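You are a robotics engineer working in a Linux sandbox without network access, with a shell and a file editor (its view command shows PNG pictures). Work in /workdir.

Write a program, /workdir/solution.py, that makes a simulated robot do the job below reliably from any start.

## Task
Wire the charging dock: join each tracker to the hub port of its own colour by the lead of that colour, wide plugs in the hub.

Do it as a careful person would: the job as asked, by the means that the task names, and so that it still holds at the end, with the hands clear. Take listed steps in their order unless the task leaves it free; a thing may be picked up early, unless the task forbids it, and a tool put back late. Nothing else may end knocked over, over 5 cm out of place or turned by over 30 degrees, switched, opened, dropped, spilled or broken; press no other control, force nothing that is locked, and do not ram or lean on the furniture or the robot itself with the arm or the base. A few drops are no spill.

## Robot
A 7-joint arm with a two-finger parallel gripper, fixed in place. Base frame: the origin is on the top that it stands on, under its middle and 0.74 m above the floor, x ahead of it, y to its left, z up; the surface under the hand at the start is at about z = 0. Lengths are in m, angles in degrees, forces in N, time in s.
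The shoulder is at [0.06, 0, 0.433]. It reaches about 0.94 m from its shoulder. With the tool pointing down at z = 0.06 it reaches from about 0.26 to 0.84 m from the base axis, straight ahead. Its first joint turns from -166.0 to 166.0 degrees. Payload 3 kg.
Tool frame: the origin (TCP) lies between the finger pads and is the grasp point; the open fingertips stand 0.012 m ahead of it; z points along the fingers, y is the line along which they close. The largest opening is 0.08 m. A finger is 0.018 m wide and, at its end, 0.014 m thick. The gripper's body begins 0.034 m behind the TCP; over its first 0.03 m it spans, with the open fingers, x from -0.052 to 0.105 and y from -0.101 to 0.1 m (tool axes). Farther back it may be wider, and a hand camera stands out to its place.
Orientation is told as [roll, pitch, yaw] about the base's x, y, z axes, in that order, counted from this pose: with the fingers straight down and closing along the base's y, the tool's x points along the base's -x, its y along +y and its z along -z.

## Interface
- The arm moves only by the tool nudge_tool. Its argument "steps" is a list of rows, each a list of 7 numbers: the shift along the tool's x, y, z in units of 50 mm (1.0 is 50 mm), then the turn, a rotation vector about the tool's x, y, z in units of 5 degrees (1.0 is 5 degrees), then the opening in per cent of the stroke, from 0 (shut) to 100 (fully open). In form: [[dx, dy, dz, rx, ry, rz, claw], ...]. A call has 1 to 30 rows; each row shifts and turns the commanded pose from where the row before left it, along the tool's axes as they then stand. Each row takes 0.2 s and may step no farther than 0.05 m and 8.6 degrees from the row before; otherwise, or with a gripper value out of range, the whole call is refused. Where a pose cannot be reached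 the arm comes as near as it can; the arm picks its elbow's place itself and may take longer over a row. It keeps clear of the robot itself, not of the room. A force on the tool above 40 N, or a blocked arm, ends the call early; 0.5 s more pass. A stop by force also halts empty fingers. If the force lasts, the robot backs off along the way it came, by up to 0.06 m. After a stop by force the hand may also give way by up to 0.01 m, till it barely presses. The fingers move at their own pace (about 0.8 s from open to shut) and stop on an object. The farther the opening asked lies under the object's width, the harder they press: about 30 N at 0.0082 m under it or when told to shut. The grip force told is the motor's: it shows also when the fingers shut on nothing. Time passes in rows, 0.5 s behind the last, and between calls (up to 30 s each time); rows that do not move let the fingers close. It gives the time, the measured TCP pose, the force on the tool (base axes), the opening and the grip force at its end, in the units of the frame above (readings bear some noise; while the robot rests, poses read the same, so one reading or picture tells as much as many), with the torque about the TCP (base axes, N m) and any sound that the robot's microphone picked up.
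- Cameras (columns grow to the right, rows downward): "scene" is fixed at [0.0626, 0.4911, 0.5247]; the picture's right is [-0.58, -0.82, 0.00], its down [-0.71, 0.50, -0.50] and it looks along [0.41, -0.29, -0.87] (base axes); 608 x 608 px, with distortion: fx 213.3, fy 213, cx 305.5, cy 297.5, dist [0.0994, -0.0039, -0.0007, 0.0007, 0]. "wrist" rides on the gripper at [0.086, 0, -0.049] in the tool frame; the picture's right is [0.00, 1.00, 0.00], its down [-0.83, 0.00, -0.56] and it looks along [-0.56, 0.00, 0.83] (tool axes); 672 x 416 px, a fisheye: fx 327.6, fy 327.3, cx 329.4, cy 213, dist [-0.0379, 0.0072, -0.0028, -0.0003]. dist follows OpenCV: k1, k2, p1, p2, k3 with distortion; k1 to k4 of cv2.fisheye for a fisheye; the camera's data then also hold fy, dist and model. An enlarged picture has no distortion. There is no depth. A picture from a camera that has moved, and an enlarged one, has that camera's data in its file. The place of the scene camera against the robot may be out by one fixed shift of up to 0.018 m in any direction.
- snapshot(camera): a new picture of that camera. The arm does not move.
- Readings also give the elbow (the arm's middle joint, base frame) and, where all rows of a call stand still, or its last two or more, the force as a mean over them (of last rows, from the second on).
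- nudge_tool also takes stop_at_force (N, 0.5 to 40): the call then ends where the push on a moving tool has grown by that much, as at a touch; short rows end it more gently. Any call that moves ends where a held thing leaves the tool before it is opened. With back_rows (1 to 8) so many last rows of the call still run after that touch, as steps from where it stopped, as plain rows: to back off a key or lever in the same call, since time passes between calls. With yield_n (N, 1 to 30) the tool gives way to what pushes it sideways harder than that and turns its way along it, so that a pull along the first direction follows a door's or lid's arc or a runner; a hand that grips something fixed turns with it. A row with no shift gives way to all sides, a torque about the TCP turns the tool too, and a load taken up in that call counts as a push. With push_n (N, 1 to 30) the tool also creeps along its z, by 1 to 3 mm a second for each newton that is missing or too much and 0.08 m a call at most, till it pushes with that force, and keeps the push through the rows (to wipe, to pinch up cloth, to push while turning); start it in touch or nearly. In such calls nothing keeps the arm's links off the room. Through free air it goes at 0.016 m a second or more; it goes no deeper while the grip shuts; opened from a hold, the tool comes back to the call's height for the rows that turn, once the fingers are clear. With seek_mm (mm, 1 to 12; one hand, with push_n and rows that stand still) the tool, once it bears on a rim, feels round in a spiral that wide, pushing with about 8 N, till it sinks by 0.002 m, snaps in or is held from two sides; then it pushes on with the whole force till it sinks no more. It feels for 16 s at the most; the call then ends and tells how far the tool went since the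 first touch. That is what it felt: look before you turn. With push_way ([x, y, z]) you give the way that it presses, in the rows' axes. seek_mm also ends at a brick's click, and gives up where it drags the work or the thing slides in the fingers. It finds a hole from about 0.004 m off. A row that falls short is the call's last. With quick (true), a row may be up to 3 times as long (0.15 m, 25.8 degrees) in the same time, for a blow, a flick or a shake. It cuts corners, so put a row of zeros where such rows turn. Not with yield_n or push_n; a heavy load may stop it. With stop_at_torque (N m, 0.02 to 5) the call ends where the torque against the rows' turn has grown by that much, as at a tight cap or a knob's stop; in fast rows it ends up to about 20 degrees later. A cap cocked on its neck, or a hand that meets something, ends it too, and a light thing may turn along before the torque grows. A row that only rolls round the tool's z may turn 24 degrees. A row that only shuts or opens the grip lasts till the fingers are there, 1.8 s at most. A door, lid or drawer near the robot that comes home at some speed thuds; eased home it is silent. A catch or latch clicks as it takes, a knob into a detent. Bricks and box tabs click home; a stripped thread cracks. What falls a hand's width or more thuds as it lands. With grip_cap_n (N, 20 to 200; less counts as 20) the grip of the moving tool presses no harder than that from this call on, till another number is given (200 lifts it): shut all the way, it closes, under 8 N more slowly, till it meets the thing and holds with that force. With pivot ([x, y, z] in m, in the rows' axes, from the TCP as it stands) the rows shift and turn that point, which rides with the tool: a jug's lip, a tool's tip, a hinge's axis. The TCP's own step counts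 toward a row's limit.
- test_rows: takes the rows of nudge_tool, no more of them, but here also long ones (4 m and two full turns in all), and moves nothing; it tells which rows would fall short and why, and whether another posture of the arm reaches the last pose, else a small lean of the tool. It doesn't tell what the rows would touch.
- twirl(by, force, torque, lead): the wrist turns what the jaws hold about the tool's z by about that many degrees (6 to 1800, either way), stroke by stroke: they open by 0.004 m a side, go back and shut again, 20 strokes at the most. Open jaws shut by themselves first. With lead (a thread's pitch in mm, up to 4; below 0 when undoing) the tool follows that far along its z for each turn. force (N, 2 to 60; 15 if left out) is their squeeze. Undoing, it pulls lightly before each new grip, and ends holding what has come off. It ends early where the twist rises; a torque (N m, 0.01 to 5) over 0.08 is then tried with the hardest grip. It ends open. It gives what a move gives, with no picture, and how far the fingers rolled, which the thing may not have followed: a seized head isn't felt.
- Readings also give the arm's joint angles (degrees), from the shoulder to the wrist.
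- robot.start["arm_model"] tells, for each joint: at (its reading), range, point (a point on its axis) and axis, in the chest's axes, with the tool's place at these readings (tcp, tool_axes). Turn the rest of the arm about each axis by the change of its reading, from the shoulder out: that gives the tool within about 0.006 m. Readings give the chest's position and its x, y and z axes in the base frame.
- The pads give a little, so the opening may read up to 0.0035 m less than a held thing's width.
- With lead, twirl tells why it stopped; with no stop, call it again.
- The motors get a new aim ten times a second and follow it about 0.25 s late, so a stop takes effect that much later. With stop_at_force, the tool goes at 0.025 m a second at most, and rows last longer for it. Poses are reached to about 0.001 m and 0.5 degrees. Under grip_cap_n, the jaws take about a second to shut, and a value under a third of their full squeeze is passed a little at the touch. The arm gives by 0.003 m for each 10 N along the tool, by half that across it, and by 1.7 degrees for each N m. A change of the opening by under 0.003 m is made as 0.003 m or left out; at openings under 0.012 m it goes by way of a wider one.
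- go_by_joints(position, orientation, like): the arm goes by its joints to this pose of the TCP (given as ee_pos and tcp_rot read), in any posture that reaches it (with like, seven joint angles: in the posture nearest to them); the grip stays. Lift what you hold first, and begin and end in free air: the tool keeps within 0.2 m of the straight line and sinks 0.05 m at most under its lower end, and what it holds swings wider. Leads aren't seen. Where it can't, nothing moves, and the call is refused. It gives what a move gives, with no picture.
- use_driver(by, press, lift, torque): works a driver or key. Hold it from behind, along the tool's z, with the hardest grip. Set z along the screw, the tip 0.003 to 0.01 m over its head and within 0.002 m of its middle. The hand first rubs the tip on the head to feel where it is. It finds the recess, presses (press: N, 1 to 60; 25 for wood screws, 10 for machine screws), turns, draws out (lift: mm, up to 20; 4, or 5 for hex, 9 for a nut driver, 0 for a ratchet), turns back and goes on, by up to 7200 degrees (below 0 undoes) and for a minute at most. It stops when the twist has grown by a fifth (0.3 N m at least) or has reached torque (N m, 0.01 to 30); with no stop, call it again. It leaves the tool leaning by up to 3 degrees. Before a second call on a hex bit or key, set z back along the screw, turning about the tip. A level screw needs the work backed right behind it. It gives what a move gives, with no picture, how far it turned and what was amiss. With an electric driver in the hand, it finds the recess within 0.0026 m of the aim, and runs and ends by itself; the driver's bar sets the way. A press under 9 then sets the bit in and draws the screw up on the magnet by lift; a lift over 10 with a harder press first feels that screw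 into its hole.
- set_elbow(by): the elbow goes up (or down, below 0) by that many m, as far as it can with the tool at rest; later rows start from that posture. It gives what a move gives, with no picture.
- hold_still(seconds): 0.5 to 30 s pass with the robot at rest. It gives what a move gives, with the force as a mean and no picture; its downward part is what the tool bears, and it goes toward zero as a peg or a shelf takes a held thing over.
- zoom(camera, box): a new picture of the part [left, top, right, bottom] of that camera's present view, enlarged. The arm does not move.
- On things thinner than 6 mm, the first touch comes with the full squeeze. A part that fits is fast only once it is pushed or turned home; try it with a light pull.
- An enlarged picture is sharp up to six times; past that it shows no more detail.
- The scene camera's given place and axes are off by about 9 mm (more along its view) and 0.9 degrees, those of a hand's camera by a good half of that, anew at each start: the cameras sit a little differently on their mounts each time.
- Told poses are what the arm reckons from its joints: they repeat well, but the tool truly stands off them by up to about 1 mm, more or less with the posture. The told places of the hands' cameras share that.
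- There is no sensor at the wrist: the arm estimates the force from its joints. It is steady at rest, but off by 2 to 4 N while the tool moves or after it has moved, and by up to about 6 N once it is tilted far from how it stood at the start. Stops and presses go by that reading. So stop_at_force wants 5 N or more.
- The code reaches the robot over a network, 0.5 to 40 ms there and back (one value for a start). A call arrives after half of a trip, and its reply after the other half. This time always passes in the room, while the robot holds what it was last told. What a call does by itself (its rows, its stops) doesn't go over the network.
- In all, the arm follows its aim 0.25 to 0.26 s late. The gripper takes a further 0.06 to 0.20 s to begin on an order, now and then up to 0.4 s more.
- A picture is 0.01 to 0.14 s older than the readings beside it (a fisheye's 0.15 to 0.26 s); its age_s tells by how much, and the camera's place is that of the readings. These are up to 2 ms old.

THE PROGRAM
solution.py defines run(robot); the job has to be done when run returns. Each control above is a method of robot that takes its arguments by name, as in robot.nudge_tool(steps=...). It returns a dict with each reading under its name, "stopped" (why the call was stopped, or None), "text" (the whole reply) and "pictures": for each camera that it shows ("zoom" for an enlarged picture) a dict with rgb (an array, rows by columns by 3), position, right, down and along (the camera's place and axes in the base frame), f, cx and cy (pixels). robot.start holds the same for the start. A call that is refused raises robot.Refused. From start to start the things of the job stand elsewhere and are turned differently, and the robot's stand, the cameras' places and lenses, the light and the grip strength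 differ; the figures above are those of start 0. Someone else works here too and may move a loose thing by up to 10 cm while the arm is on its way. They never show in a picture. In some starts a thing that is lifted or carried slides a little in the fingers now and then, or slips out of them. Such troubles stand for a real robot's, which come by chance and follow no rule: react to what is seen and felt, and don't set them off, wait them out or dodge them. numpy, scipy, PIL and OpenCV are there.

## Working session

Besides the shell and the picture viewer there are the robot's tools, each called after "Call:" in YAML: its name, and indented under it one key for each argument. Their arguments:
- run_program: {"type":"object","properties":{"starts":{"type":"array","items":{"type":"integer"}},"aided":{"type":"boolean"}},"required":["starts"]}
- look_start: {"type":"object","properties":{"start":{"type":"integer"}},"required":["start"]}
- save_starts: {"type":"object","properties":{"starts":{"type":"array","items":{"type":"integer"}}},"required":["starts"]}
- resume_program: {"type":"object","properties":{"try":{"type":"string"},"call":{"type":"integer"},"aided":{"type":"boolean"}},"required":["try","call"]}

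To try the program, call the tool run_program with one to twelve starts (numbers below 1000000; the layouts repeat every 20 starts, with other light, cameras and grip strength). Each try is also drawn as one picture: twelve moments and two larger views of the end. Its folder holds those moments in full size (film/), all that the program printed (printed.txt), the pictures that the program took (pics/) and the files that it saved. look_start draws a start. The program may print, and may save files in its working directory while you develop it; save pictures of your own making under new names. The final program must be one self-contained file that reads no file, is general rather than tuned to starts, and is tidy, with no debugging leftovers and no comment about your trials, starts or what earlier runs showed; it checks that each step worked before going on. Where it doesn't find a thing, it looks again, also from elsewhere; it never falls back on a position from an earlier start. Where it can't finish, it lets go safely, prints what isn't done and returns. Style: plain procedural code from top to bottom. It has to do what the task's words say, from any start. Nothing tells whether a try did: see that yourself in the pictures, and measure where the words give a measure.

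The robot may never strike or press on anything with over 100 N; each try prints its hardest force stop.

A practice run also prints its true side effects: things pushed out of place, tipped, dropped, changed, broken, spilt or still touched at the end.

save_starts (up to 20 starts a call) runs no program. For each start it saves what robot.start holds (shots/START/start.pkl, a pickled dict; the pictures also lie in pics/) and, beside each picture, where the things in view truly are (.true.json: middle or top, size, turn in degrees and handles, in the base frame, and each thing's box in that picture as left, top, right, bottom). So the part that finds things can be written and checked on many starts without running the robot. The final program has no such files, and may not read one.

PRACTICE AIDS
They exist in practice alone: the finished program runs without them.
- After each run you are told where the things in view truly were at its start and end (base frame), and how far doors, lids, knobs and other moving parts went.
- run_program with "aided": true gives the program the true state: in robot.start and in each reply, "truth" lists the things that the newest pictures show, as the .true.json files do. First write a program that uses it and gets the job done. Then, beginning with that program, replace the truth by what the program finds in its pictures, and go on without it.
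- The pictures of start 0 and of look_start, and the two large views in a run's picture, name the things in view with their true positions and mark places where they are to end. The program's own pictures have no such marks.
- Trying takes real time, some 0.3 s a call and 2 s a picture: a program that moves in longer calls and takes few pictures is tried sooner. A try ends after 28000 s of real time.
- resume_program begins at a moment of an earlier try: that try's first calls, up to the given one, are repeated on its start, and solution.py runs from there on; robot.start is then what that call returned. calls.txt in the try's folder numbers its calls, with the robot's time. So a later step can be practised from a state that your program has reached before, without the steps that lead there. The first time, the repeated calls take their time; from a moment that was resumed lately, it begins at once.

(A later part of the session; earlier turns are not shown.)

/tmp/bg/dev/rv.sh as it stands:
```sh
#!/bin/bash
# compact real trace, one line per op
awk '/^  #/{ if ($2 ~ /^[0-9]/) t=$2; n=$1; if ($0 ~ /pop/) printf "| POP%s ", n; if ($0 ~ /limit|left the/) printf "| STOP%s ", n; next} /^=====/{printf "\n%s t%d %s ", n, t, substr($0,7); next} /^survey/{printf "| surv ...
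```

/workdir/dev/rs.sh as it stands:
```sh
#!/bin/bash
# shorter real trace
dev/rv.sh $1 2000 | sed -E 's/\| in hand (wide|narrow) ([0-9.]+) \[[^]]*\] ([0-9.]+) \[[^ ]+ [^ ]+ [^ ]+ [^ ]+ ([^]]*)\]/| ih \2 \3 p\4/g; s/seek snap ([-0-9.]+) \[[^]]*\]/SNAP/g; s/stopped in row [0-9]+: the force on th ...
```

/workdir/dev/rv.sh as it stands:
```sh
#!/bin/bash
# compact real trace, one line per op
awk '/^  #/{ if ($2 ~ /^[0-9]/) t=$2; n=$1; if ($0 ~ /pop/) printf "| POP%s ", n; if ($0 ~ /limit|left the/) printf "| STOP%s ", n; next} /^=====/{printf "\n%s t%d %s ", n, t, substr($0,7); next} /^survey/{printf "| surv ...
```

View /tmp/m.png

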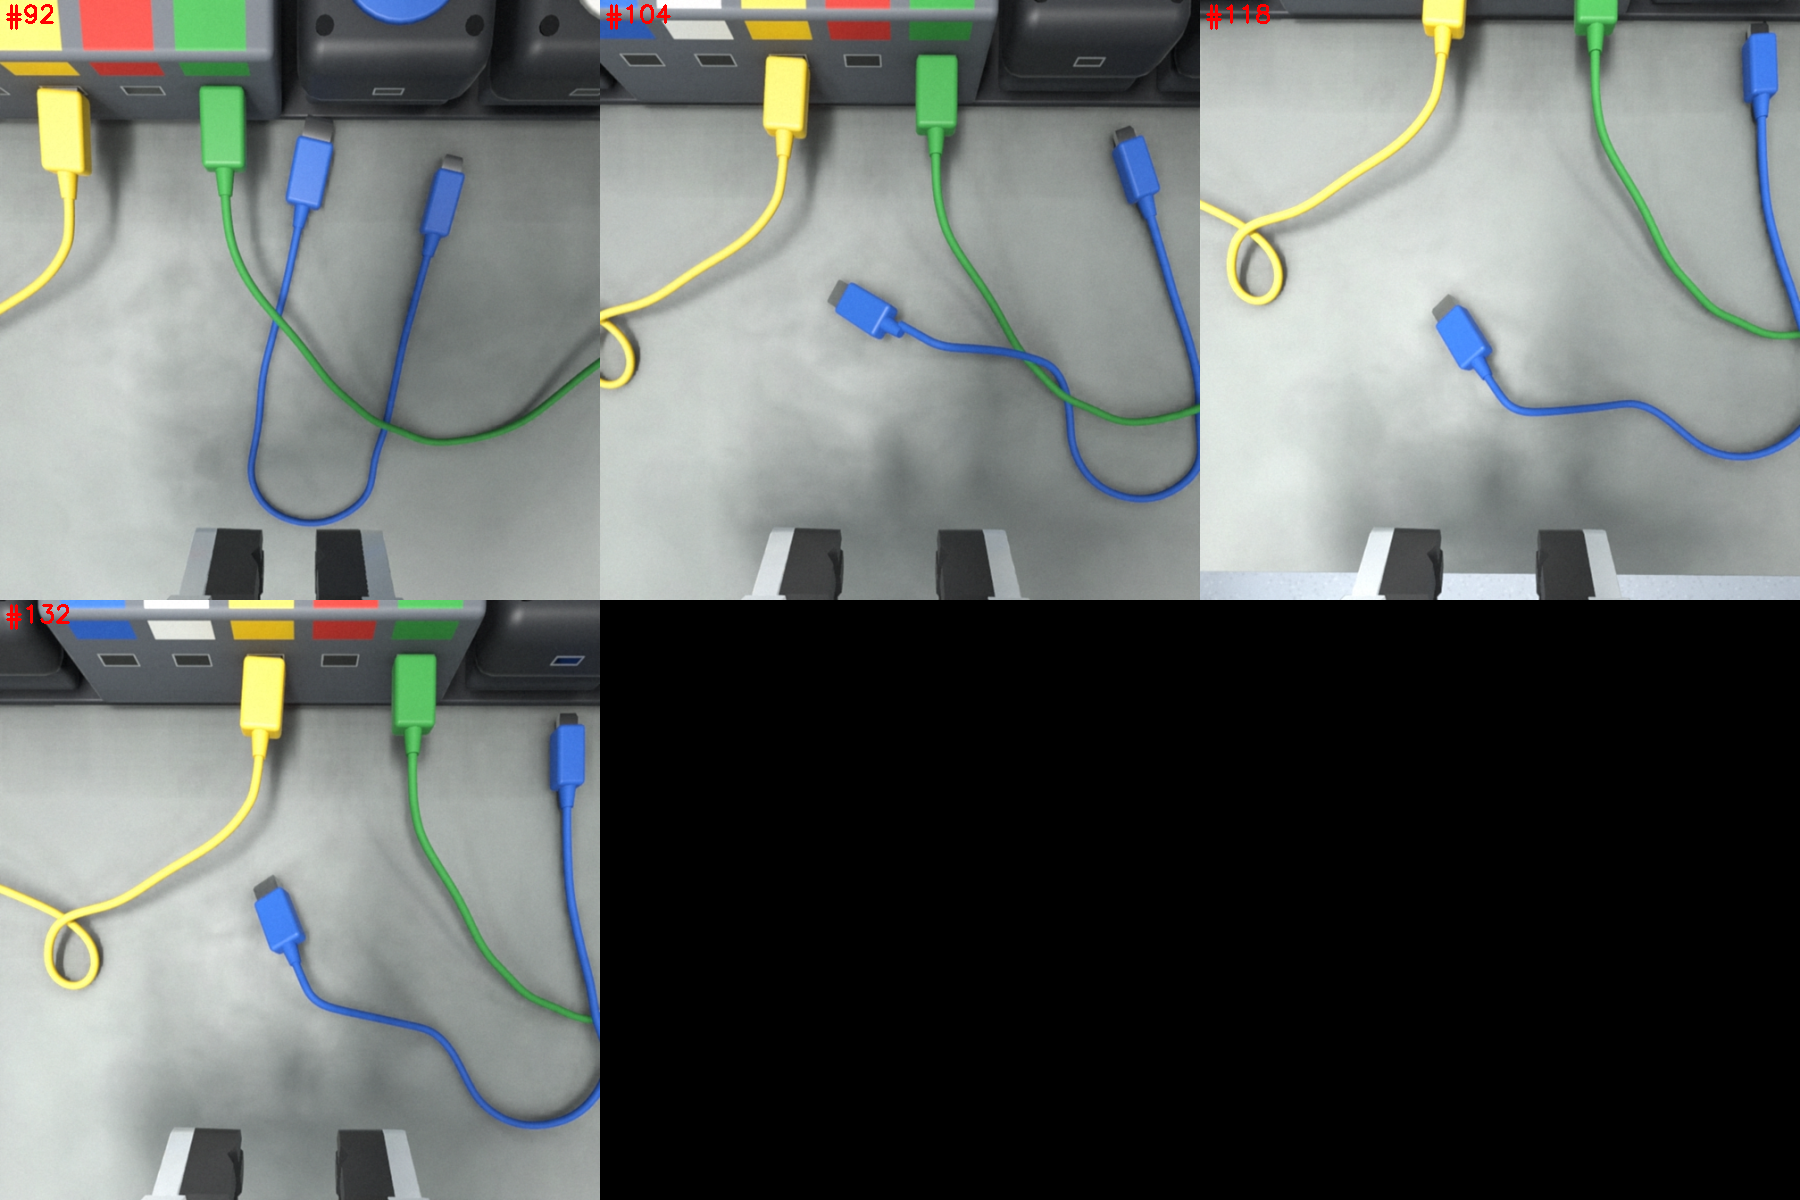

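```bash
cd /workdir; cat dev/ops.py; python3 dev/ops.py runs/02[234]_* runs/019_* | sort -k2 -n | cut -c1-170; dev/rs.sh runs/022_start109 230
```

```text
import sys,re,collections
tab={}
for run in sys.argv[1:]:
    ops=collections.OrderedDict(); cur=None
    for l in open(run+'/trace.txt'):
        w=l.split()
        if l.startswith('====='):
            cur=w[1][0]+w[2][0]; ops.setdefault(cur,''); ops[cur]+='P' if 'proud' in l else '-'
        elif l.startswith('grip') and cur: ops[cur]=ops[cur][:-1]+dict(body='b',collar='c',any='a',cord='k',rolling='r').get(w[1],'?')
        elif l.startswith('take failed') and cur: ops[cur]+='!'
        elif l.startswith('put down') and cur: ops[cur]+='v'
        elif l.startswith('  #') and ' pop' in l and cur: ops[cur]+='*'
    print('%2d'%(int(run.split('start')[1])%20),run[5:8],run.split('start')[1],' '.join(f'{k}:{v}' for k,v in ops.items()))
 2 019 82 gn:b gw:b rw:c!kvc rn:b yw:c yn:av??av?av??av??avk! wn:b ww:kvkvc bw:c!avc bn:k!k!
 3 019 83 gn:b gw:b yn:b yw:bbP!P!Pvb bw:b bn:kvb rn:bP rw:c ww:c wn:b
 8 019 88 yw:c!b yn:b gn:k!avavavavb gw:b!b!avb rw:c rn:c bw:b bn:b ww:kvavc wn:b
11 019 91 yw:b!c!b!kvb yn:b gw:b gn:kvb bw:b bn:bbP!b rn:b rw:c ww:c wn:b
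13 019 93 yw:bP yn:b gn:kvbP gw:bvb rw:c rn:c!b bw:b bn:b ww:c wn:b
18 019 98 gn:b gw:b rw:c!kvc rn:b yn:b!b!avb yw:kvkv??avcvc! bw:bvb bn:b ww:ck!kvk!k!k! wn:c!cbP
 0 022 100 gn:b gw:b yw:b yn:b bw:b bn:kvb rn:b rw:c ww:kvc wn:----b
 2 022 102 gn:b gw:b rw:c!kvc rn:bavbvb!bvb*a!k!bvbvavb!k!c!k!b! yw:c yn:k!av*r bw:b bn:b ww:c wn:b
 7 022 107 gn:b gw:b yn:b yw:b bw:kvb bn:b rn:b rw:c ww:c wn:b
 9 022 109 gn:b-k*vb gw:b yn:b yw:b bw:kvb bn:a!b!b!kvb rn:b rw:c ww:c wn:kvb!b!kvb!b
14 022 114 gn:b gw:b yw:b yn:avr!kvbk!kv bw:b bn:b rn:av*c!b!bvbvavbvbvbvbvrvbvavr rw:c ww:c wn:kvb
15 022 115 gn:b gw:b yw:bP yn:b bw:b bn:bvb rn:c rw:c ww:c!cP wn:b
16 022 116 gn:b gw:b yw:b yn:b bw:avb!cvb!cvb!kvcvc!cvcvcvcvcvcvcvcvcv bn:b rn:b rw:c ww:c wn:b!kvbvb
17 022 117 gn:b gw:b yn:b yw:b bw:b bn:b rn:r!kvc rw:c ww:kvkvkvc wn:a!a!b
18 022 118 gn:bP gw:bPPP* yw:b yn:avr rw:c rn:bPPP* bw:b bn:b ww:c wn:bPPP*
 0 023 120 gn:bP gw:b yn:b yw:b bw:bc bn:kva*!b rn:b rw:c ww:c wn:bbvb
 2 023 122 gn:bP gw:b yw:bvb yn:b rw:c rn:b wn:bb!b ww:kvkvc bw:c!*avc bn:avbvk!avavavavavavavavavavavavavavavavav
 8 023 128 gn:b gw:b yw:bvc yn:b rn:c!c rw:c bw:b bn:b ww:kvc wn:-kv------k!-----a!-k!kvkv
10 023 130 gn:bb gw:b yn:b yw:b bw:c bn:c rn:b rw:c ww:c!*avc wn:b
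11 023 131 gn:b gw:b yw:bvc yn:b bw:b bn:b rn:b rw:c ww:-kvc wn:b
13 023 133 gn:b gw:b yn:b yw:b rn:b rw:c bw:b bn:b wn:b ww:kvc
14 023 134 gn:b gw:b yw:bvb yn:b bw:b bn:b rn:kvb rw:c ww:c wn:kvb
15 023 135 gn:bP gw:bPPP yw:b yn:b bw:b bn:b rn:c rw:c wn:b ww:k!c
16 023 136 gn:b gw:b yw:b yn:b bw:avbvcvb bn:b rn:b rw:c ww:c wn:b!bvc
18 023 138 gn:b gw:b yw:b yn:avr rw:c rn:b bw:bvc bn:b ww:c wn:b
 0 024 140 gn:b gw:b yn:b yw:b bw:b bn:kb rn:b rw:c ww:kvc wn:kvb
 2 024 142 gn:bP gw:b yw:bvb yn:b rw:c rn:b bw:b bn:b ww:c wn:b!b
 5 024 145 gn:b gw:bbb yn:b yw:r bw:b bn:b rn:b rw:kvck!avc ww:c wn:b
 8 024 148 gn:bP gw:b yw:bvc yn:b rw:c rn:c bw:b bn:b ww:kvavavavc wn:kvbP
 9 024 149 gn:b gw:b yn:b yw:b bn:b bw:kb rn:b rw:c ww:kvc wn:b
14 024 154 gn:b gw:b rn:bvb yw:bvb yn:b rw:c bw:b bn:bvb ww:c wn:kvb
15 024 155 gn:b gw:b yn:b yw:b bw:b bn:b rn:c rw:c ww:c wn:b
16 024 156 gn:b gw:b yn:b yw:b bw:avb!cb!cvbr!r!avr!r!kvr!r!kvr!r!avr!r!avr!avr!r!cv bn:bb!c rn:b rw:c ww:c wn:kca!k!**
17 024 157 gn:b gw:b yn:bP yw:b bw:b bn:bvb!b rn:b rw:c ww:c!kcc wn:cb
18 024 158 gn:b gw:b yn:b yw:b rw:c rn:b bw:b bn:b ww:c wn:b

#24 t29 green narrow 0.97 [-49.1 92.2] 8 -0.4 | grip body at 0 tilt 25 open 18 out [-3. 20.] price 1.31 | ih 0.95 0.96 p-32.5 | press False True 0.0114 [3.1, 18.7, -4.8] | short 2.2 | press True True 0.004 [3.5, 31.9, 1.5] | s 0.7
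#46 t63 green wide 0.97 [-50.2 178.8] 77 0.35 | grip body at 0 tilt 25 open 22 price 0.05 | ih 0.79 0.96 p21.1 | press False True 0.015 [-1.1, 32.8, -6.3] | short 9.8 | ih 0.96 0.96 p17.2 | SNAP | s 0.95 -1.9 -5.1 
#65 t96 yellow narrow 0.85 [55.2 100.] -11 -0.37 | grip body at 0 tilt 14 open 18 price 0.00 | ih 0.84 0.81 p-22. | press False True 0.0114 [2.7, 16.3, -2.1] | short 2.6 | press True True 0.0042 [3.3, 32.0, 0.1] | s 0.52 0.9 26.4 
#85 t124 yellow wide 0.9 [108.2 91.5] -57 0.32 | grip body at 0 tilt 14 roll 4 open 22 price 0.12 | ih 0.76 0.94 p-94.7 | SNAP | s 0.58 -0.7 9.6 | survey 
#106 t162 blue wide 0.82 [-70.1 24.6] 8 0.17 | grip cord at -84 tilt 7 turn 4 open 12 out [-8. 59.] price 4.63 | arch 0.87 [-0. 1. 1.] | put down [-20. 120.] 17 
#121 t186 blue wide 0.95 [-42.5 116.8] 1 0.41 | grip body at 0 tilt 14 open 22 price 0.00 | ih 0.89 0.9 p-3. | press True True 0.015 [0.0, 14.2, -3.8] | s 0.76 -0.1 7.4 
#137 t210 blue narrow 0.73 [-109.8 115.5] -18 True -0.26 | grip any at -24 tilt 7 open 12 out [12. 36.] price 3.43 | take failed 1.1 0.0 
#145 t222 blue narrow 0.85 [-108.7 113.3] -65 -0.28 | grip body at -3 tilt 25 turn 10 open 22 run-in 24 out [30. 14.] price 2.33 | take failed 0.4 0.0114 | STOP#154 
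#155 t242 blue narrow 0.74 [-86.2 116.5] -64 -0.35 | grip body at -2 tilt 35 turn 10 open 22 run-in 34 price 3.74 | take failed inf 
#160 t249 blue narrow 0.88 [-86.8 117.5] -64 -0.37 | grip cord at -20 tilt 7 open 12 out [54. 27.] price 3.69 | arch 0.93 [0. 0. 1.] | STOP#165 | put down [-20. 100.] 0 
#175 t275 blue narrow 0.93 [-39.2 103.5] -38 -0.35 | grip body at 0 tilt 25 turn 10 open 22 price 0.35 | STOP#178 | ih 0.94 0.95 p-41.9 | press True True 0.0114 [-0.7, 13.0, -7.6] | s 0.58 -0.8 -21. 
#191 t299 red narrow 0.9 [159.1 94.5] -6 -0.33 | grip body at 0 tilt 14 turn -10 open 22 out [2. 16.] price 0.12 | ih 0.9 0.9 p-1.7 | press False True 0.0114 [-0.4, 17.4, -2.5] | short 3.4 | ih 0.88 0.89 p22.9 | SNAP | s 0.61 -0.9
#211 t333 red wide 0.94 [215.6 84.1] 25 0.31 | grip collar at -23 tilt 7 open 12 run-in -2 price 0.50 | ih 0.7 0.87 p143.6 | SNAP | s 0.63 0. -49.6 
#227 t371 white wide 0.92 [-240.9 69.] 34 0.28 | grip collar at -24 tilt 7 turn 8 roll -3 open 15 run-in -2 out [-12. 17.] price 0.87 | ih 0.99 1.0 p-67.7 | ih 0.75 1.04 p80.3 | press True True 0.0042 [0.1, 29.7, -0.4] | s 0.96 -1
#247 t404 white narrow 0.86 [-217.9 76.4] -57 -0.49 | grip cord at -140 tilt 7 turn -18 open 12 price 5.77 | arch 0.93 [-1. -1. 5.] | put down [-155. 60.] -52 
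#263 t428 white narrow 0.76 [-164.4 137.2] -71 -0.42 | grip body at -3 tilt 25 open 18 run-in 33 out [31. 11.] price 2.57 | take failed 3.1 
#269 t440 white narrow 0.77 [-163.9 137.2] -70 -0.38 | grip body at -2 tilt 35 open 18 run-in 34 out [29. 10.] price 3.82 | take failed 1.9 0.0068 
#278 t457 white narrow 0.76 [-165.3 135.6] -68 -0.31 | grip cord at -72 tilt 7 turn -4 open 12 out [56. 21.] price 4.51 | arch 0.93 [-0. 0. 3.] | put down [-140. 80.] -52 
#295 t485 white narrow 0.74 [-144.6 148.5] -70 -0.37 | grip body at -2 tilt 35 open 18 run-in 33 out [30. 11.] price 2.91 | take failed 3.3 0.0 
#304 t501 white narrow 0.74 [-144.8 152.1] -72 -0.3 | grip body at 0 tilt 14 open 18 out [29. 10.] price 3.59 | ih 1.05 1.07 p-93.3 | press True True 0.0114 [-1.5, 13.3, 10.3] | s 0.96 -1.6 2.9 | s 0.74 0.5 -312.7 | s 0.89 -1.5 4.
#332 t542 green narrow 0.44 [-65.9 39.6] 12 True 0.0 
#334 t545 green narrow 0.0 [-273.2 16.] -42 0.0 | grip cord at -72 tilt 20 turn -4 open 12 out [44. 41.] price 4.71 | arch 0.93 [3. 2. 17.] | POP#341 | put down [-260. 60.] -52 | s 0.89 -1.5 -20.8 | s 0.65 -0.4 -92.2 | s 0.85 -0.6
#357 t582 green narrow 0.96 [-229.3 43.7] -15 -0.36 | grip body at 1 tilt 35 open 18 price 0.61 | ih 0.95 0.96 p10.6 | press False True 0.0114 [3.9, 15.2, -4.4] | short 2.2 | press True False 0.0037 [0.9, 3.4, 0.3] | s 0.72 -1.8 -
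```

```bash
cd /workdir; awk '/#3(3[0-9]|4[0-4]) /' runs/024_start156/trace.txt | cut -c1-260; grep -h "stopped" runs/02[234]_*/trace.txt | grep -v "changed" | cut -c1-60,100-330 | head -60
```

```text
  #330 zoom {'camera': 'wrist', 'box': [130, 0, 530, 400]}
  #331 test_rows every row is in reach
  #332 520.5 [0.3325, 0.4151, 0.1282] [0.0, 25.1, 90.2] F [-0.9, 3.8, -0.7] w 0.0219 0.0 [54, 33, 6, 119, -20, 52, -15]  
  #333 zoom {'camera': 'wrist', 'box': [165, 5, 495, 335]}
  #334 524.4 [0.3047, 0.3952, 0.0569] [-0.2, 19.9, 43.2] F [-2.4, 4.3, 1.6] w 0.0119 0.1 [51, 39, 5, 125, 2, 36, 11]  
  #335 526.8 [0.305, 0.395, 0.0141] [-0.2, 19.9, 43.2] F [-0.6, 2.3, 2.1] w 0.0119 0.0 [52, 46, 5, 121, 1, 32, 11]  
  #336 527.7 [0.305, 0.395, 0.0141] [-0.2, 19.9, 43.2] F [-0.5, 2.2, 2.2] w 0.0022 37.9 [52, 46, 5, 121, 1, 32, 11]  
  #337 531.5 [0.3231, 0.4348, 0.0337] [-0.2, 20.0, 43.0] F [-2.2, 0.9, -2.4] w 0.0022 38.1 [52, 47, 5, 114, 1, 39, 12]  stopped in row 15: the force on the tool changed by as much as was asked; the commanded pose now lies on the row's line, as far along as the
  #338 532.4 [0.3232, 0.4348, 0.0337] [-0.2, 20.0, 43.0] F [-1.8, 2.4, -1.8] w 0.0122 0.2 [52, 47, 5, 114, 1, 39, 12]  
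  #339 533.9 [0.322, 0.4305, 0.0871] [-0.2, 20.2, 42.8] F [-3.5, -6.5, -8.0] w 0.0127 1.7 [51, 38, 6, 118, 1, 43, 13]  
  #340 535.4 [0.2688, 0.4032, 0.1083] [0.2, 22.3, 69.7] F [8.1, -4.8, -5.1] w 0.0178 5.5 [54, 32, 8, 127, -10, 44, 1]  stopped in row 5: the force on the tool passed its limit at 45 N (the readings are from after the stop); the commanded pose is now the measur
  #341 zoom {'camera': 'wrist', 'box': [165, 5, 495, 335]}
  #342 537.4 [0.2317, 0.385, 0.1166] [0.5, 22.2, 76.2] F [-0.6, 1.7, -1.0] w 0.013 0.5 [56, 27, 10, 134, -12, 42, 0] pop stopped in row 3: the force on the tool passed its limit at 41 N (the readings are from after the stop); the commanded pose is now the meas
  #343 zoom {'camera': 'wrist', 'box': [140, 0, 520, 380]}
  #344 540.2 [0.355, 0.3662, 0.1425] [-0.1, 22.3, 90.3] F [-1.6, 0.9, -0.9] w 0.013 0.1 [49, 27, 6, 128, -22, 46, -18]  
  #35 53.4 [0.0125, 0.2923, 0.0436] [0.6, 28.5, 91.3] F [1.7 148, -18, 28, 18]  stopped in row 3: it sank and bears again, or is held from two sides; the commanded pose is now the measured one
  #60 97.9 [0.2179, 0.2874, 0.0485] [3.0, 13.5, 90.4] F [0.31, -33, 12, -1] snap stopped in row 3: it sank and bears again, or is held from two sides; the commanded pose is now the measured one
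  #81 133.0 [0.275, 0.2913, 0.0476] [-1.5, 17.6, 90.2] F [0.144, -39, 20, 0]  stopped in row 3: it sank and bears again, or is held from two sides; the commanded pose is now the measured one
  #106 171.6 [0.4653, 0.289, 0.0494] [-0.4, 16.9, 89.4] F [2 122, -35, 31, -22] snap stopped in row 3: it sank and bears again, or is held from two sides; the commanded pose is now the measured one
  #159 260.4 [0.1572, 0.2894, 0.042] [-0.2, 34.0, 90.2] F [13, 142, -31, 40, 10] snap stopped in row 3: it sank and bears again, or is held from two sides; the commanded pose is now the measured one
  #271 423.0 [0.0855, 0.2879, 0.0439] [0.2, 26.6, 90.2] F [22, 149, -27, 27, 16] snap stopped in row 3: it sank and bears again, or is held from two sides; the commanded pose is now the measured one
  #50 80.5 [0.2173, 0.2903, 0.0472] [1.3, 17.4, 89.8] F [0.0149, -29, 16, -1] snap stopped in row 3: it sank and bears again, or is held from two sides; the commanded pose is now the measured one
  #87 152.6 [0.2462, 0.3163, 0.0391] [-0.6, 16.8, 90.1] F [02, 143, -28, 18, -3] snap stopped in row 3: it sank and bears again, or is held from two sides; the commanded pose is now the measured one
  #110 195.6 [0.3924, 0.2877, 0.044] [-0.5, 12.1, 90.5] F [05, 135, -24, 16, -25] snap stopped in row 3: it sank and bears again, or is held from two sides; the commanded pose is now the measured one
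  #175 298.6 [0.4647, 0.2889, 0.0417] [-0.2, 12.8, 90.5] F [ -7, 125, -15, 22, -37] snap stopped in row 3: it sank and bears again, or is held from two sides; the commanded pose is now the measured one
  #200 334.5 [0.4324, 0.4189, 0.0143] [-0.2, 14.0, 141.3] F  -3, 113, -36, 20, -58]  stopped in row 9: the force on the tool passed its limit at 40 N (the readings are from after the stop); the commanded pose is now the measured one
  #232 394.8 [0.3925, 0.2982, 0.0278] [-0.2, 27.9, 91.2] F [-10, 124, -21, 35, -22]  stopped in row 3: it sank and bears again, or is held from two sides; the commanded pose is now the measured one
  #239 408.0 [0.3927, 0.295, 0.033] [-0.3, 21.9, 90.3] F [0., 129, -22, 28, -23] snap stopped in row 3: it sank and bears again, or is held from two sides; the commanded pose is now the measured one
  #282 472.8 [0.1568, 0.2888, 0.047] [-0.2, 25.0, 90.1] F [1, 149, -21, 24, 2] snap stopped in row 3: it sank and bears again, or is held from two sides; the commanded pose is now the measured one
  #76 112.8 [0.564, 0.2885, 0.0428] [-0.7, 15.2, 89.9] F [-1-12, 107, -7, 32, -48] snap stopped in row 3: it sank and bears again, or is held from two sides; the commanded pose is now the measured one
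  #126 191.2 [0.4324, 0.2871, 0.0452] [-0.6, 15.3, 89.7] F [-11, 129, -12, 22, -35] snap stopped in row 3: it sank and bears again, or is held from two sides; the commanded pose is now the measured one
  #160 244.7 [0.4926, 0.2881, 0.0458] [-0.5, 17.5, 89.0] F [, -8, 119, -17, 30, -36] snap stopped in row 3: it sank and bears again, or is held from two sides; the commanded pose is now the measured one
  #59 88.8 [0.2169, 0.2388, 0.0449] [0.0, 25.3, 89.9] F [-1.150, -52, 29, 15] snap stopped in row 3: it sank and bears again, or is held from two sides; the commanded pose is now the measured one
  #94 146.0 [0.2744, 0.2395, 0.0459] [-1.2, 19.1, 91.3] F [0148, -57, 21, 10] snap stopped in row 3: it sank and bears again, or is held from two sides; the commanded pose is now the measured one
  #154 242.4 [0.1958, 0.3534, 0.0992] [-2.6, 32.2, 69.4] F [ 22, 134, -20, 51, 15]  stopped in row 6: the force on the tool passed its limit at 46 N (the readings are from after the stop); the commanded pose is now the measured one
  #165 259.0 [0.2285, 0.3577, 0.0134] [0.0, 7.0, 26.4] F [1.42, -16, 2, 47]  stopped in row 9: the force on the tool passed its limit at 40 N (the readings are from after the stop); the commanded pose is now the measured one
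  #178 281.8 [0.2384, 0.3285, 0.0151] [-0.1, 25.1, 62.0] F [ 134, -23, 32, 16]  stopped in row 9: the force on the tool passed its limit at 40 N (the readings are from after the stop); the commanded pose is now the measured one
  #205 325.2 [0.3926, 0.2397, 0.0432] [0.4, 14.1, 91.2] F [0 138, -45, 19, -14] snap stopped in row 3: it sank and bears again, or is held from two sides; the commanded pose is now the measured one
  #221 364.1 [0.2478, 0.2591, 0.0467] [-0.1, -0.7, 88.1] F [ -20, 156, -45, -17, 5] snap stopped in row 3: it sank and bears again, or is held from two sides; the commanded pose is now the measured one
  #121 192.2 [0.5655, 0.2927, 0.0415] [-1.1, 32.2, 88.9] F [-8, 95, -24, 52, -33]  stopped in row 3: it sank and bears again, or is held from two sides; the commanded pose is now the measured one
  #168 263.4 [0.2571, 0.2872, 0.0481] [0.1, 14.6, 90.4] F [01, 148, -36, 14, -1] snap stopped in row 3: it sank and bears again, or is held from two sides; the commanded pose is now the measured one
  #263 417.2 [0.5793, 0.3886, 0.0134] [0.0, 6.8, 94.6] F [0., 90, -25, 36, -40]  stopped in row 9: the force on the tool passed its limit at 40 N (the readings are from after the stop); the commanded pose is now the measured one
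  #204 287.9 [0.1101, 0.3984, 0.0235] [0.6, 6.9, 63.8] F [0.42, -11, 5, 25]  stopped in row 3: the held thing left the tool; the commanded pose is now the measured one
  #219 314.3 [0.3536, 0.3151, 0.0444] [0.3, 10.5, 90.7] F [-137, -27, 16, -18]  stopped in row 5: the held thing left the tool; the commanded pose is now the measured one
  #52 77.7 [0.3171, 0.2886, 0.048] [0.7, 18.6, 89.6] F [-1.8140, -28, 22, -12] snap stopped in row 3: it sank and bears again, or is held from two sides; the commanded pose is now the measured one
  #92 145.4 [0.5652, 0.2889, 0.0476] [0.8, 15.5, 89.0] F [-2 105, -22, 37, -38] snap stopped in row 3: it sank and bears again, or is held from two sides; the commanded pose is now the measured one
  #283 448.0 [0.1849, 0.2966, 0.0406] [-0.1, 31.4, 90.3] F [10, 141, -30, 37, 6] snap stopped in row 3: it sank and bears again, or is held from two sides; the commanded pose is now the measured one
  #440 688.9 [0.3703, 0.4628, 0.0141] [-0.2, 7.3, 123.9] F [, 112, -38, 24, -37]  stopped in row 9: the held thing left the tool; the commanded pose is now the measured one
  #80 139.1 [0.3748, 0.2883, 0.042] [0.8, 20.1, 91.5] F [-1. 133, -20, 25, -25] snap stopped in row 3: it sank and bears again, or is held from two sides; the commanded pose is now the measured one
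  #122 203.0 [0.2569, 0.2927, 0.0475] [-0.3, 12.6, 90.1] F [5, 149, -28, 10, -8] snap stopped in row 3: it sank and bears again, or is held from two sides; the commanded pose is now the measured one
  #133 222.0 [0.5467, 0.3375, 0.0223] [-0.2, 1.8, 155.7] F [08, -29, 21, -100]  stopped in row 1: the force on the tool passed its limit at 40 N (the readings are from after the stop); the commanded pose is now the measured one
  #244 403.2 [0.1747, 0.4195, 0.0133] [-0.2, 7.2, 113.3] F [134, -35, 10, -9]  stopped in row 9: the force on the tool passed its limit at 40 N (the readings are from after the stop); the commanded pose is now the measured one
  #149 219.8 [0.5649, 0.2861, 0.0402] [-0.4, 5.3, 89.8] F [-11, 110, -31, 26, -37]  stopped in row 3: it sank and bears again, or is held from two sides; the commanded pose is now the measured one
  #50 74.5 [0.2167, 0.2886, 0.0476] [0.0, 19.8, 90.0] F [-1., 148, -29, 19, -1] snap stopped in row 3: it sank and bears again, or is held from two sides; the commanded pose is now the measured one
  #106 159.2 [0.3326, 0.2878, 0.0454] [-0.6, 10.4, 90.0] F [, -3, 142, -34, 11, -12] snap stopped in row 3: it sank and bears again, or is held from two sides; the commanded pose is now the measured one
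  #167 259.8 [0.1564, 0.2908, 0.0419] [0.2, 33.5, 89.8] F [-4, 143, -19, 36, 2] snap stopped in row 3: it sank and bears again, or is held from two sides; the commanded pose is now the measured one
  #248 383.8 [0.0969, 0.3366, 0.0892] [-8.6, 25.0, 35.6] F [ 147, 14, 33, 29]  stopped in row 5: the held thing left the tool; the commanded pose is now the measured one
  #30 44.9 [0.0131, 0.2849, 0.0472] [0.3, 10.4, 89.6] F [0.3157, -44, 1, 42] snap stopped in row 3: it sank and bears again, or is held from two sides; the commanded pose is now the measured one
  #50 103.8 [0.2176, 0.2923, 0.0473] [1.2, 24.9, 88.6] F [-0 143, -38, 31, 7]  stopped in row 3: it sank and bears again, or is held from two sides; the commanded pose is now the measured one
  #214 357.9 [0.1421, 0.4173, 0.1142] [0.6, 28.7, 88.3] F [0 128, -24, 54, 9] pop stopped in row 4: the force on the tool passed its limit at 47 N (the readings are from after the stop); the commanded pose is now the measured one
  #53 84.0 [0.2173, 0.2381, 0.0476] [1.4, 27.2, 90.2] F [0.1151, -33, 25, 0] snap stopped in row 3: it sank and bears again, or is held from two sides; the commanded pose is now the measured one
  #71 108.0 [0.3161, 0.2869, 0.0147] [-0.3, 13.9, 90.0] F [0, 140, -36, 12, -7]  stopped in row 1: the force on the tool passed its limit at 40 N (the readings are from after the stop); the commanded pose is now the measured one
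  #178 273.4 [0.0597, 0.3265, 0.015] [0.1, 25.2, 22.3] F [1.148, 28, 8, 25]  stopped in row 9: the force on the tool passed its limit at 40 N (the readings are from after the stop); the commanded pose is now the measured one
  #57 100.5 [0.3172, 0.2872, 0.0426] [0.2, 32.7, 90.6] F [-1 131, -39, 44, -3] snap stopped in row 3: it sank and bears again, or is held from two sides; the commanded pose is now the measured one
  #171 270.1 [0.136, 0.3479, 0.0132] [-0.1, 6.9, 102.8] F [-, 144, -52, 2, 20]  stopped in row 9: the force on the tool passed its limit at 40 N (the readings are from after the stop); the commanded pose is now the measured one
  #172 272.4 [0.1294, 0.3773, 0.0131] [0.0, 7.3, 103.1] F [0, 140, -49, 7, 17]  stopped in row 9: the force on the tool passed its limit at 40 N (the readings are from after the stop); the commanded pose is now the measured one
  #193 307.3 [0.1133, 0.2904, 0.0406] [0.1, 36.0, 90.5] F [-6, 142, -28, 41, 13] snap stopped in row 3: it sank and bears again, or is held from two sides; the commanded pose is now the measured one
  #121 176.9 [0.2545, 0.3473, 0.0141] [0.0, 14.1, 116.3] F [3, 136, -55, 17, -5]  stopped in row 9: the force on the tool passed its limit at 40 N (the readings are from after the stop); the commanded pose is now the measured one
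  #215 318.7 [0.403, 0.3175, 0.0451] [-0.7, 10.8, 86.4] F [-5, 130, -33, 21, -15]  stopped in row 8: the force on the tool passed its limit at 42 N (the readings are from after the stop); the commanded pose is now the measured one
  #219 332.4 [0.4069, 0.31, 0.0347] [-0.7, 23.5, 85.9] F [-0 122, -33, 37, -12] snap stopped in row 3: it sank and bears again, or is held from two sides; the commanded pose is now the measured one
  #240 371.5 [0.1844, 0.2941, 0.0426] [-1.2, 27.5, 90.5] F [, 10, 144, -37, 32, 10]  stopped in row 3: it sank and bears again, or is held from two sides; the commanded pose is now the measured one
  #247 385.8 [0.1839, 0.294, 0.045] [-0.1, 30.0, 92.2] F [1., 142, -35, 36, 8]  stopped in row 3: it sank and bears again, or is held from two sides; the commanded pose is now the measured one
  #4 4.3 [0.4739, -0.0796, 0.2609] [0.1, 33.8, 18.8] F [-1.8129, -13, 71, -16]  stopped in row 6: the force on the tool passed its limit at 51 N (the readings are from after the stop); the commanded pose is now the measured one
  #58 87.2 [0.3172, 0.2926, 0.0435] [-0.5, 42.0, 89.1] F [-1 124, -37, 58, -2] snap stopped in row 3: it sank and bears again, or is held from two sides; the commanded pose is now the measured one
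  #95 147.5 [0.3744, 0.2866, 0.0457] [-2.4, 14.3, 89.6] F [-4, 135, -45, 21, -6] snap stopped in row 3: it sank and bears again, or is held from two sides; the commanded pose is now the measured one
```

```bash
cd /workdir; grep -l "#4 4.3 \[0.4739" runs/*/trace.txt; f=$(grep -l "#4 4.3 \[0.4739" runs/*/trace.txt); head -22 $f | cut -c1-250; for r in runs/02[234]_*; do echo $r $(head -3 $r/trace.txt | head -1 | cut -c1-70) $(grep -n -m1 calibration $r/trace.txt | cut -d: -f1); done
```

```text
runs/023_start133/trace.txt
  #1 2.3 [0.4823, 0.0694, 0.2609] [-0.1, 34.3, 36.6] F [-1.8, -0.5, 0.0] w 0.0801 0.1 [9, 13, 6, 127, -14, 73, -14]  
  #2 snapshot {'camera': 'wrist'}
  #3 zoom {'camera': 'wrist', 'box': [122, 0, 538, 416]}
  #4 4.3 [0.4739, -0.0796, 0.2609] [0.1, 33.8, 18.8] F [-1.8, 4.4, -1.4] w 0.0801 0.1 [-2, 12, -4, 129, -13, 71, -16]  stopped in row 6: the force on the tool passed its limit at 51 N (the readings are from after the stop); the commanded pose is now 
  #5 snapshot {'camera': 'wrist'}
  #6 7.6 [0.4463, 0.3508, 0.128] [0.4, 45.7, 50.9] F [-0.3, -1.6, -0.4] w 0.0801 0.1 [32, 51, 15, 89, -15, 88, 2]  
  #7 zoom {'camera': 'wrist', 'box': [160, 0, 500, 340]}
  #8 10.0 [0.3749, 0.2766, 0.1721] [-0.2, 13.9, 90.2] F [-0.3, -1.2, -1.9] w 0.0801 0.0 [19, 15, 22, 144, -30, 34, -22]  
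  #9 zoom {'camera': 'wrist', 'box': [160, 0, 500, 340]}
  #10 12.4 [0.2955, 0.3514, 0.1153] [0.3, 51.0, 130.7] F [3.5, -0.6, -1.2] w 0.0801 0.1 [50, 36, 21, 127, -60, 70, -12]  
  #11 zoom {'camera': 'wrist', 'box': [160, 0, 500, 340]}
  #12 14.4 [0.317, 0.3899, 0.0923] [0.3, 60.7, 90.7] F [1.4, -1.7, -2.2] w 0.0801 0.1 [51, 56, 17, 92, -32, 95, -5]  
  #13 zoom {'camera': 'wrist', 'box': [130, 0, 530, 400]}
  #14 16.1 [0.437, 0.388, 0.0918] [0.0, 61.0, 90.3] F [1.9, 1.1, -2.2] w 0.0801 0.0 [49, 64, 11, 76, -37, 100, -17]  
  #15 zoom {'camera': 'wrist', 'box': [130, 0, 530, 400]}
calibration [ 0.72  1.57  0.01 -3.01  7.52 10.16  2.77] [374.05 270.63  -0.04  -3.62] 0.3 [60, 60, 60, 180, 179]
  #16 18.9 [0.5635, 0.3922, 0.0861] [-0.1, 58.2, 89.6] F [1.9, 0.0, 0.3] w 0.0801 0.0 [49, 90, 4, 27, -39, 111, -37]  
  #17 zoom {'camera': 'wrist', 'box': [150, 0, 510, 360]}
  #18 22.0 [0.1746, 0.3941, 0.0871] [0.0, 58.0, 90.0] F [4.5, 0.0, -2.1] w 0.0801 0.1 [59, 51, 20, 104, -23, 87, 5]  
  #19 zoom {'camera': 'wrist', 'box': [150, 0, 510, 360]}
rims [0.87 0.86 0.84 0.86 0.85 0.18]
calibration [ 0.82  2.21 -1.38  0.46  7.14  9.79 12.18] [374.02 270.64  -0.1   -1.72] 0.31 [60, 60, 60, 202, 204, 50, 40]
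runs/022_start100 #1 2.7 [0.3447, 0.3562, 0.125] [-0.1, 46.0, 52.8] F [1.2, -1.1, 0.9] 11
runs/022_start102 #1 2.7 [0.3464, 0.3511, 0.1249] [0.4, 46.1, 51.5] F [1.1, -0.9, 0.5] 11
runs/022_start107 #1 2.9 [0.462, 0.3478, 0.1244] [-0.1, 46.1, 49.9] F [0.3, -0.9, -0.9 11
runs/022_start109 #1 2.7 [0.4479, 0.1926, 0.2613] [0.2, 34.1, 51.9] F [0.9, 2.6, -0.4] 13
runs/022_start114 #1 2.7 [0.4456, 0.3526, 0.1247] [-0.1, 45.9, 50.5] F [1.0, 0.1, -1.6 11
runs/022_start115 #1 2.7 [0.3936, 0.3572, 0.1248] [-0.2, 46.2, 51.9] F [-0.4, -0.2, -0 11
runs/022_start116 #1 2.7 [0.4455, 0.3527, 0.1239] [0.2, 46.2, 50.8] F [-3.5, -0.6, 0.5 11
runs/022_start117 #1 2.7 [0.4509, 0.3553, 0.1246] [0.0, 46.1, 52.6] F [-1.9, 4.0, -2.0 11
runs/022_start118 #1 2.7 [0.45, 0.346, 0.1247] [-0.3, 46.0, 49.1] F [-1.1, -0.7, -0.1] 11
runs/023_start120 #1 2.7 [0.3524, 0.3536, 0.1249] [0.1, 46.2, 52.2] F [-1.1, -0.3, -0. 11
runs/023_start122 #1 2.9 [0.3495, 0.3578, 0.1247] [-0.2, 45.9, 49.8] F [1.9, 0.6, -1.7 11
runs/023_start128 #1 2.7 [0.3506, 0.3036, 0.1252] [-0.1, 46.0, 50.4] F [-0.1, -0.6, 1. 11
runs/023_start130 #1 2.7 [0.4362, 0.2176, 0.2612] [0.2, 33.9, 55.1] F [-1.2, 1.6, 0.2] 13
runs/023_start131 #1 2.7 [0.4463, 0.3589, 0.1249] [-0.2, 46.1, 51.4] F [-2.4, -0.1, 0. 11
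runs/023_start133 #1 2.3 [0.4823, 0.0694, 0.2609] [-0.1, 34.3, 36.6] F [-1.8, -0.5, 0. 16
runs/023_start134 #1 2.9 [0.4624, 0.345, 0.1246] [0.4, 46.0, 50.5] F [-1.3, -2.1, 3.3] 11
runs/023_start135 #1 2.7 [0.3994, 0.362, 0.1245] [-0.1, 46.1, 49.7] F [0.6, -1.7, 1.6] 11
runs/023_start136 #1 2.7 [0.4462, 0.1964, 0.2608] [0.3, 33.8, 52.2] F [3.2, 0.2, 0.9] 13
runs/023_start138 #1 3.9 [0.4668, 0.3541, 0.1247] [0.0, 46.0, 50.4] F [0.7, 1.1, -2.2] 11
runs/024_start140 #1 2.7 [0.434, 0.2215, 0.2611] [0.2, 34.0, 55.5] F [0.0, -0.4, -1.1] 13
runs/024_start142 #1 2.9 [0.3599, 0.337, 0.125] [-0.2, 46.1, 48.9] F [1.1, 1.9, 0.4] w 11
runs/024_start145 #1 2.9 [0.4677, 0.3531, 0.1243] [0.3, 45.8, 50.5] F [0.2, 4.2, -0.4] 11
runs/024_start148 #1 3.1 [0.3569, 0.3004, 0.1244] [0.2, 46.1, 50.6] F [-0.8, 1.8, -1.0 11
runs/024_start149 #1 2.9 [0.362, 0.3032, 0.1253] [-0.1, 45.9, 49.7] F [1.7, -0.9, 3.9] 11
runs/024_start154 #1 4.3 [-0.0579, 0.4844, 0.2615] [-0.1, 34.1, 125.4] F [0.3, 1.1, 0. 16
runs/024_start155 #1 4.3 [-0.0557, 0.4847, 0.2618] [0.3, 34.1, 125.1] F [-0.3, -0.5, 0 16
runs/024_start156 #1 2.8 [0.4488, 0.3496, 0.1245] [0.1, 46.1, 51.0] F [-2.9, 1.7, -0.3 11
runs/024_start157 #1 2.7 [0.4478, 0.3527, 0.1246] [-0.2, 45.8, 49.8] F [-0.5, -1.7, 1. 11
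runs/024_start158 #1 2.3 [0.4823, 0.071, 0.2611] [0.0, 33.9, 36.9] F [0.0, -1.1, 2.2] 13
```

```bash
cd /workdir; cat runs/023_start133/printed.txt; ls runs/023_start133/pics | head -12; python3 - <<'E'
import cv2,numpy as np,glob
ims=[]
for f in ['runs/023_start133/pics/000_scene.png','runs/023_start133/pics/000_wrist.png']+sorted(glob.glob('runs/023_start133/pics/*wrist.png'))[1:7]:
    im=cv2.imread(f); 
    if im is None: print('none',f); continue
    im=cv2.resize(im,(672,416)) if im.shape[0]==608 else im; cv2.putText(im,f[-16:],(5,22),0,0.8,(0,0,255),2); ims.append(im)
ims.append(cv2.resize(cv2.imread('runs/023_start133/film/00_0s.png'),(672,416)))
while len(ims)%3: ims.append(0*ims[0])
cv2.imwrite('/tmp/m.png',np.vstack([np.hstack(ims[i:i+3]) for i in range(0,len(ims),3)]))
E
```

```text
All five leads are plugged in.
real s 2116 cpu 63.9
000_scene.json
000_scene.png
000_wrist.json
000_wrist.png
002_wrist.json
002_wrist.png
003_zoom.json
003_zoom.png
005_wrist.json
005_wrist.png
008_zoom.json
008_zoom.png
```

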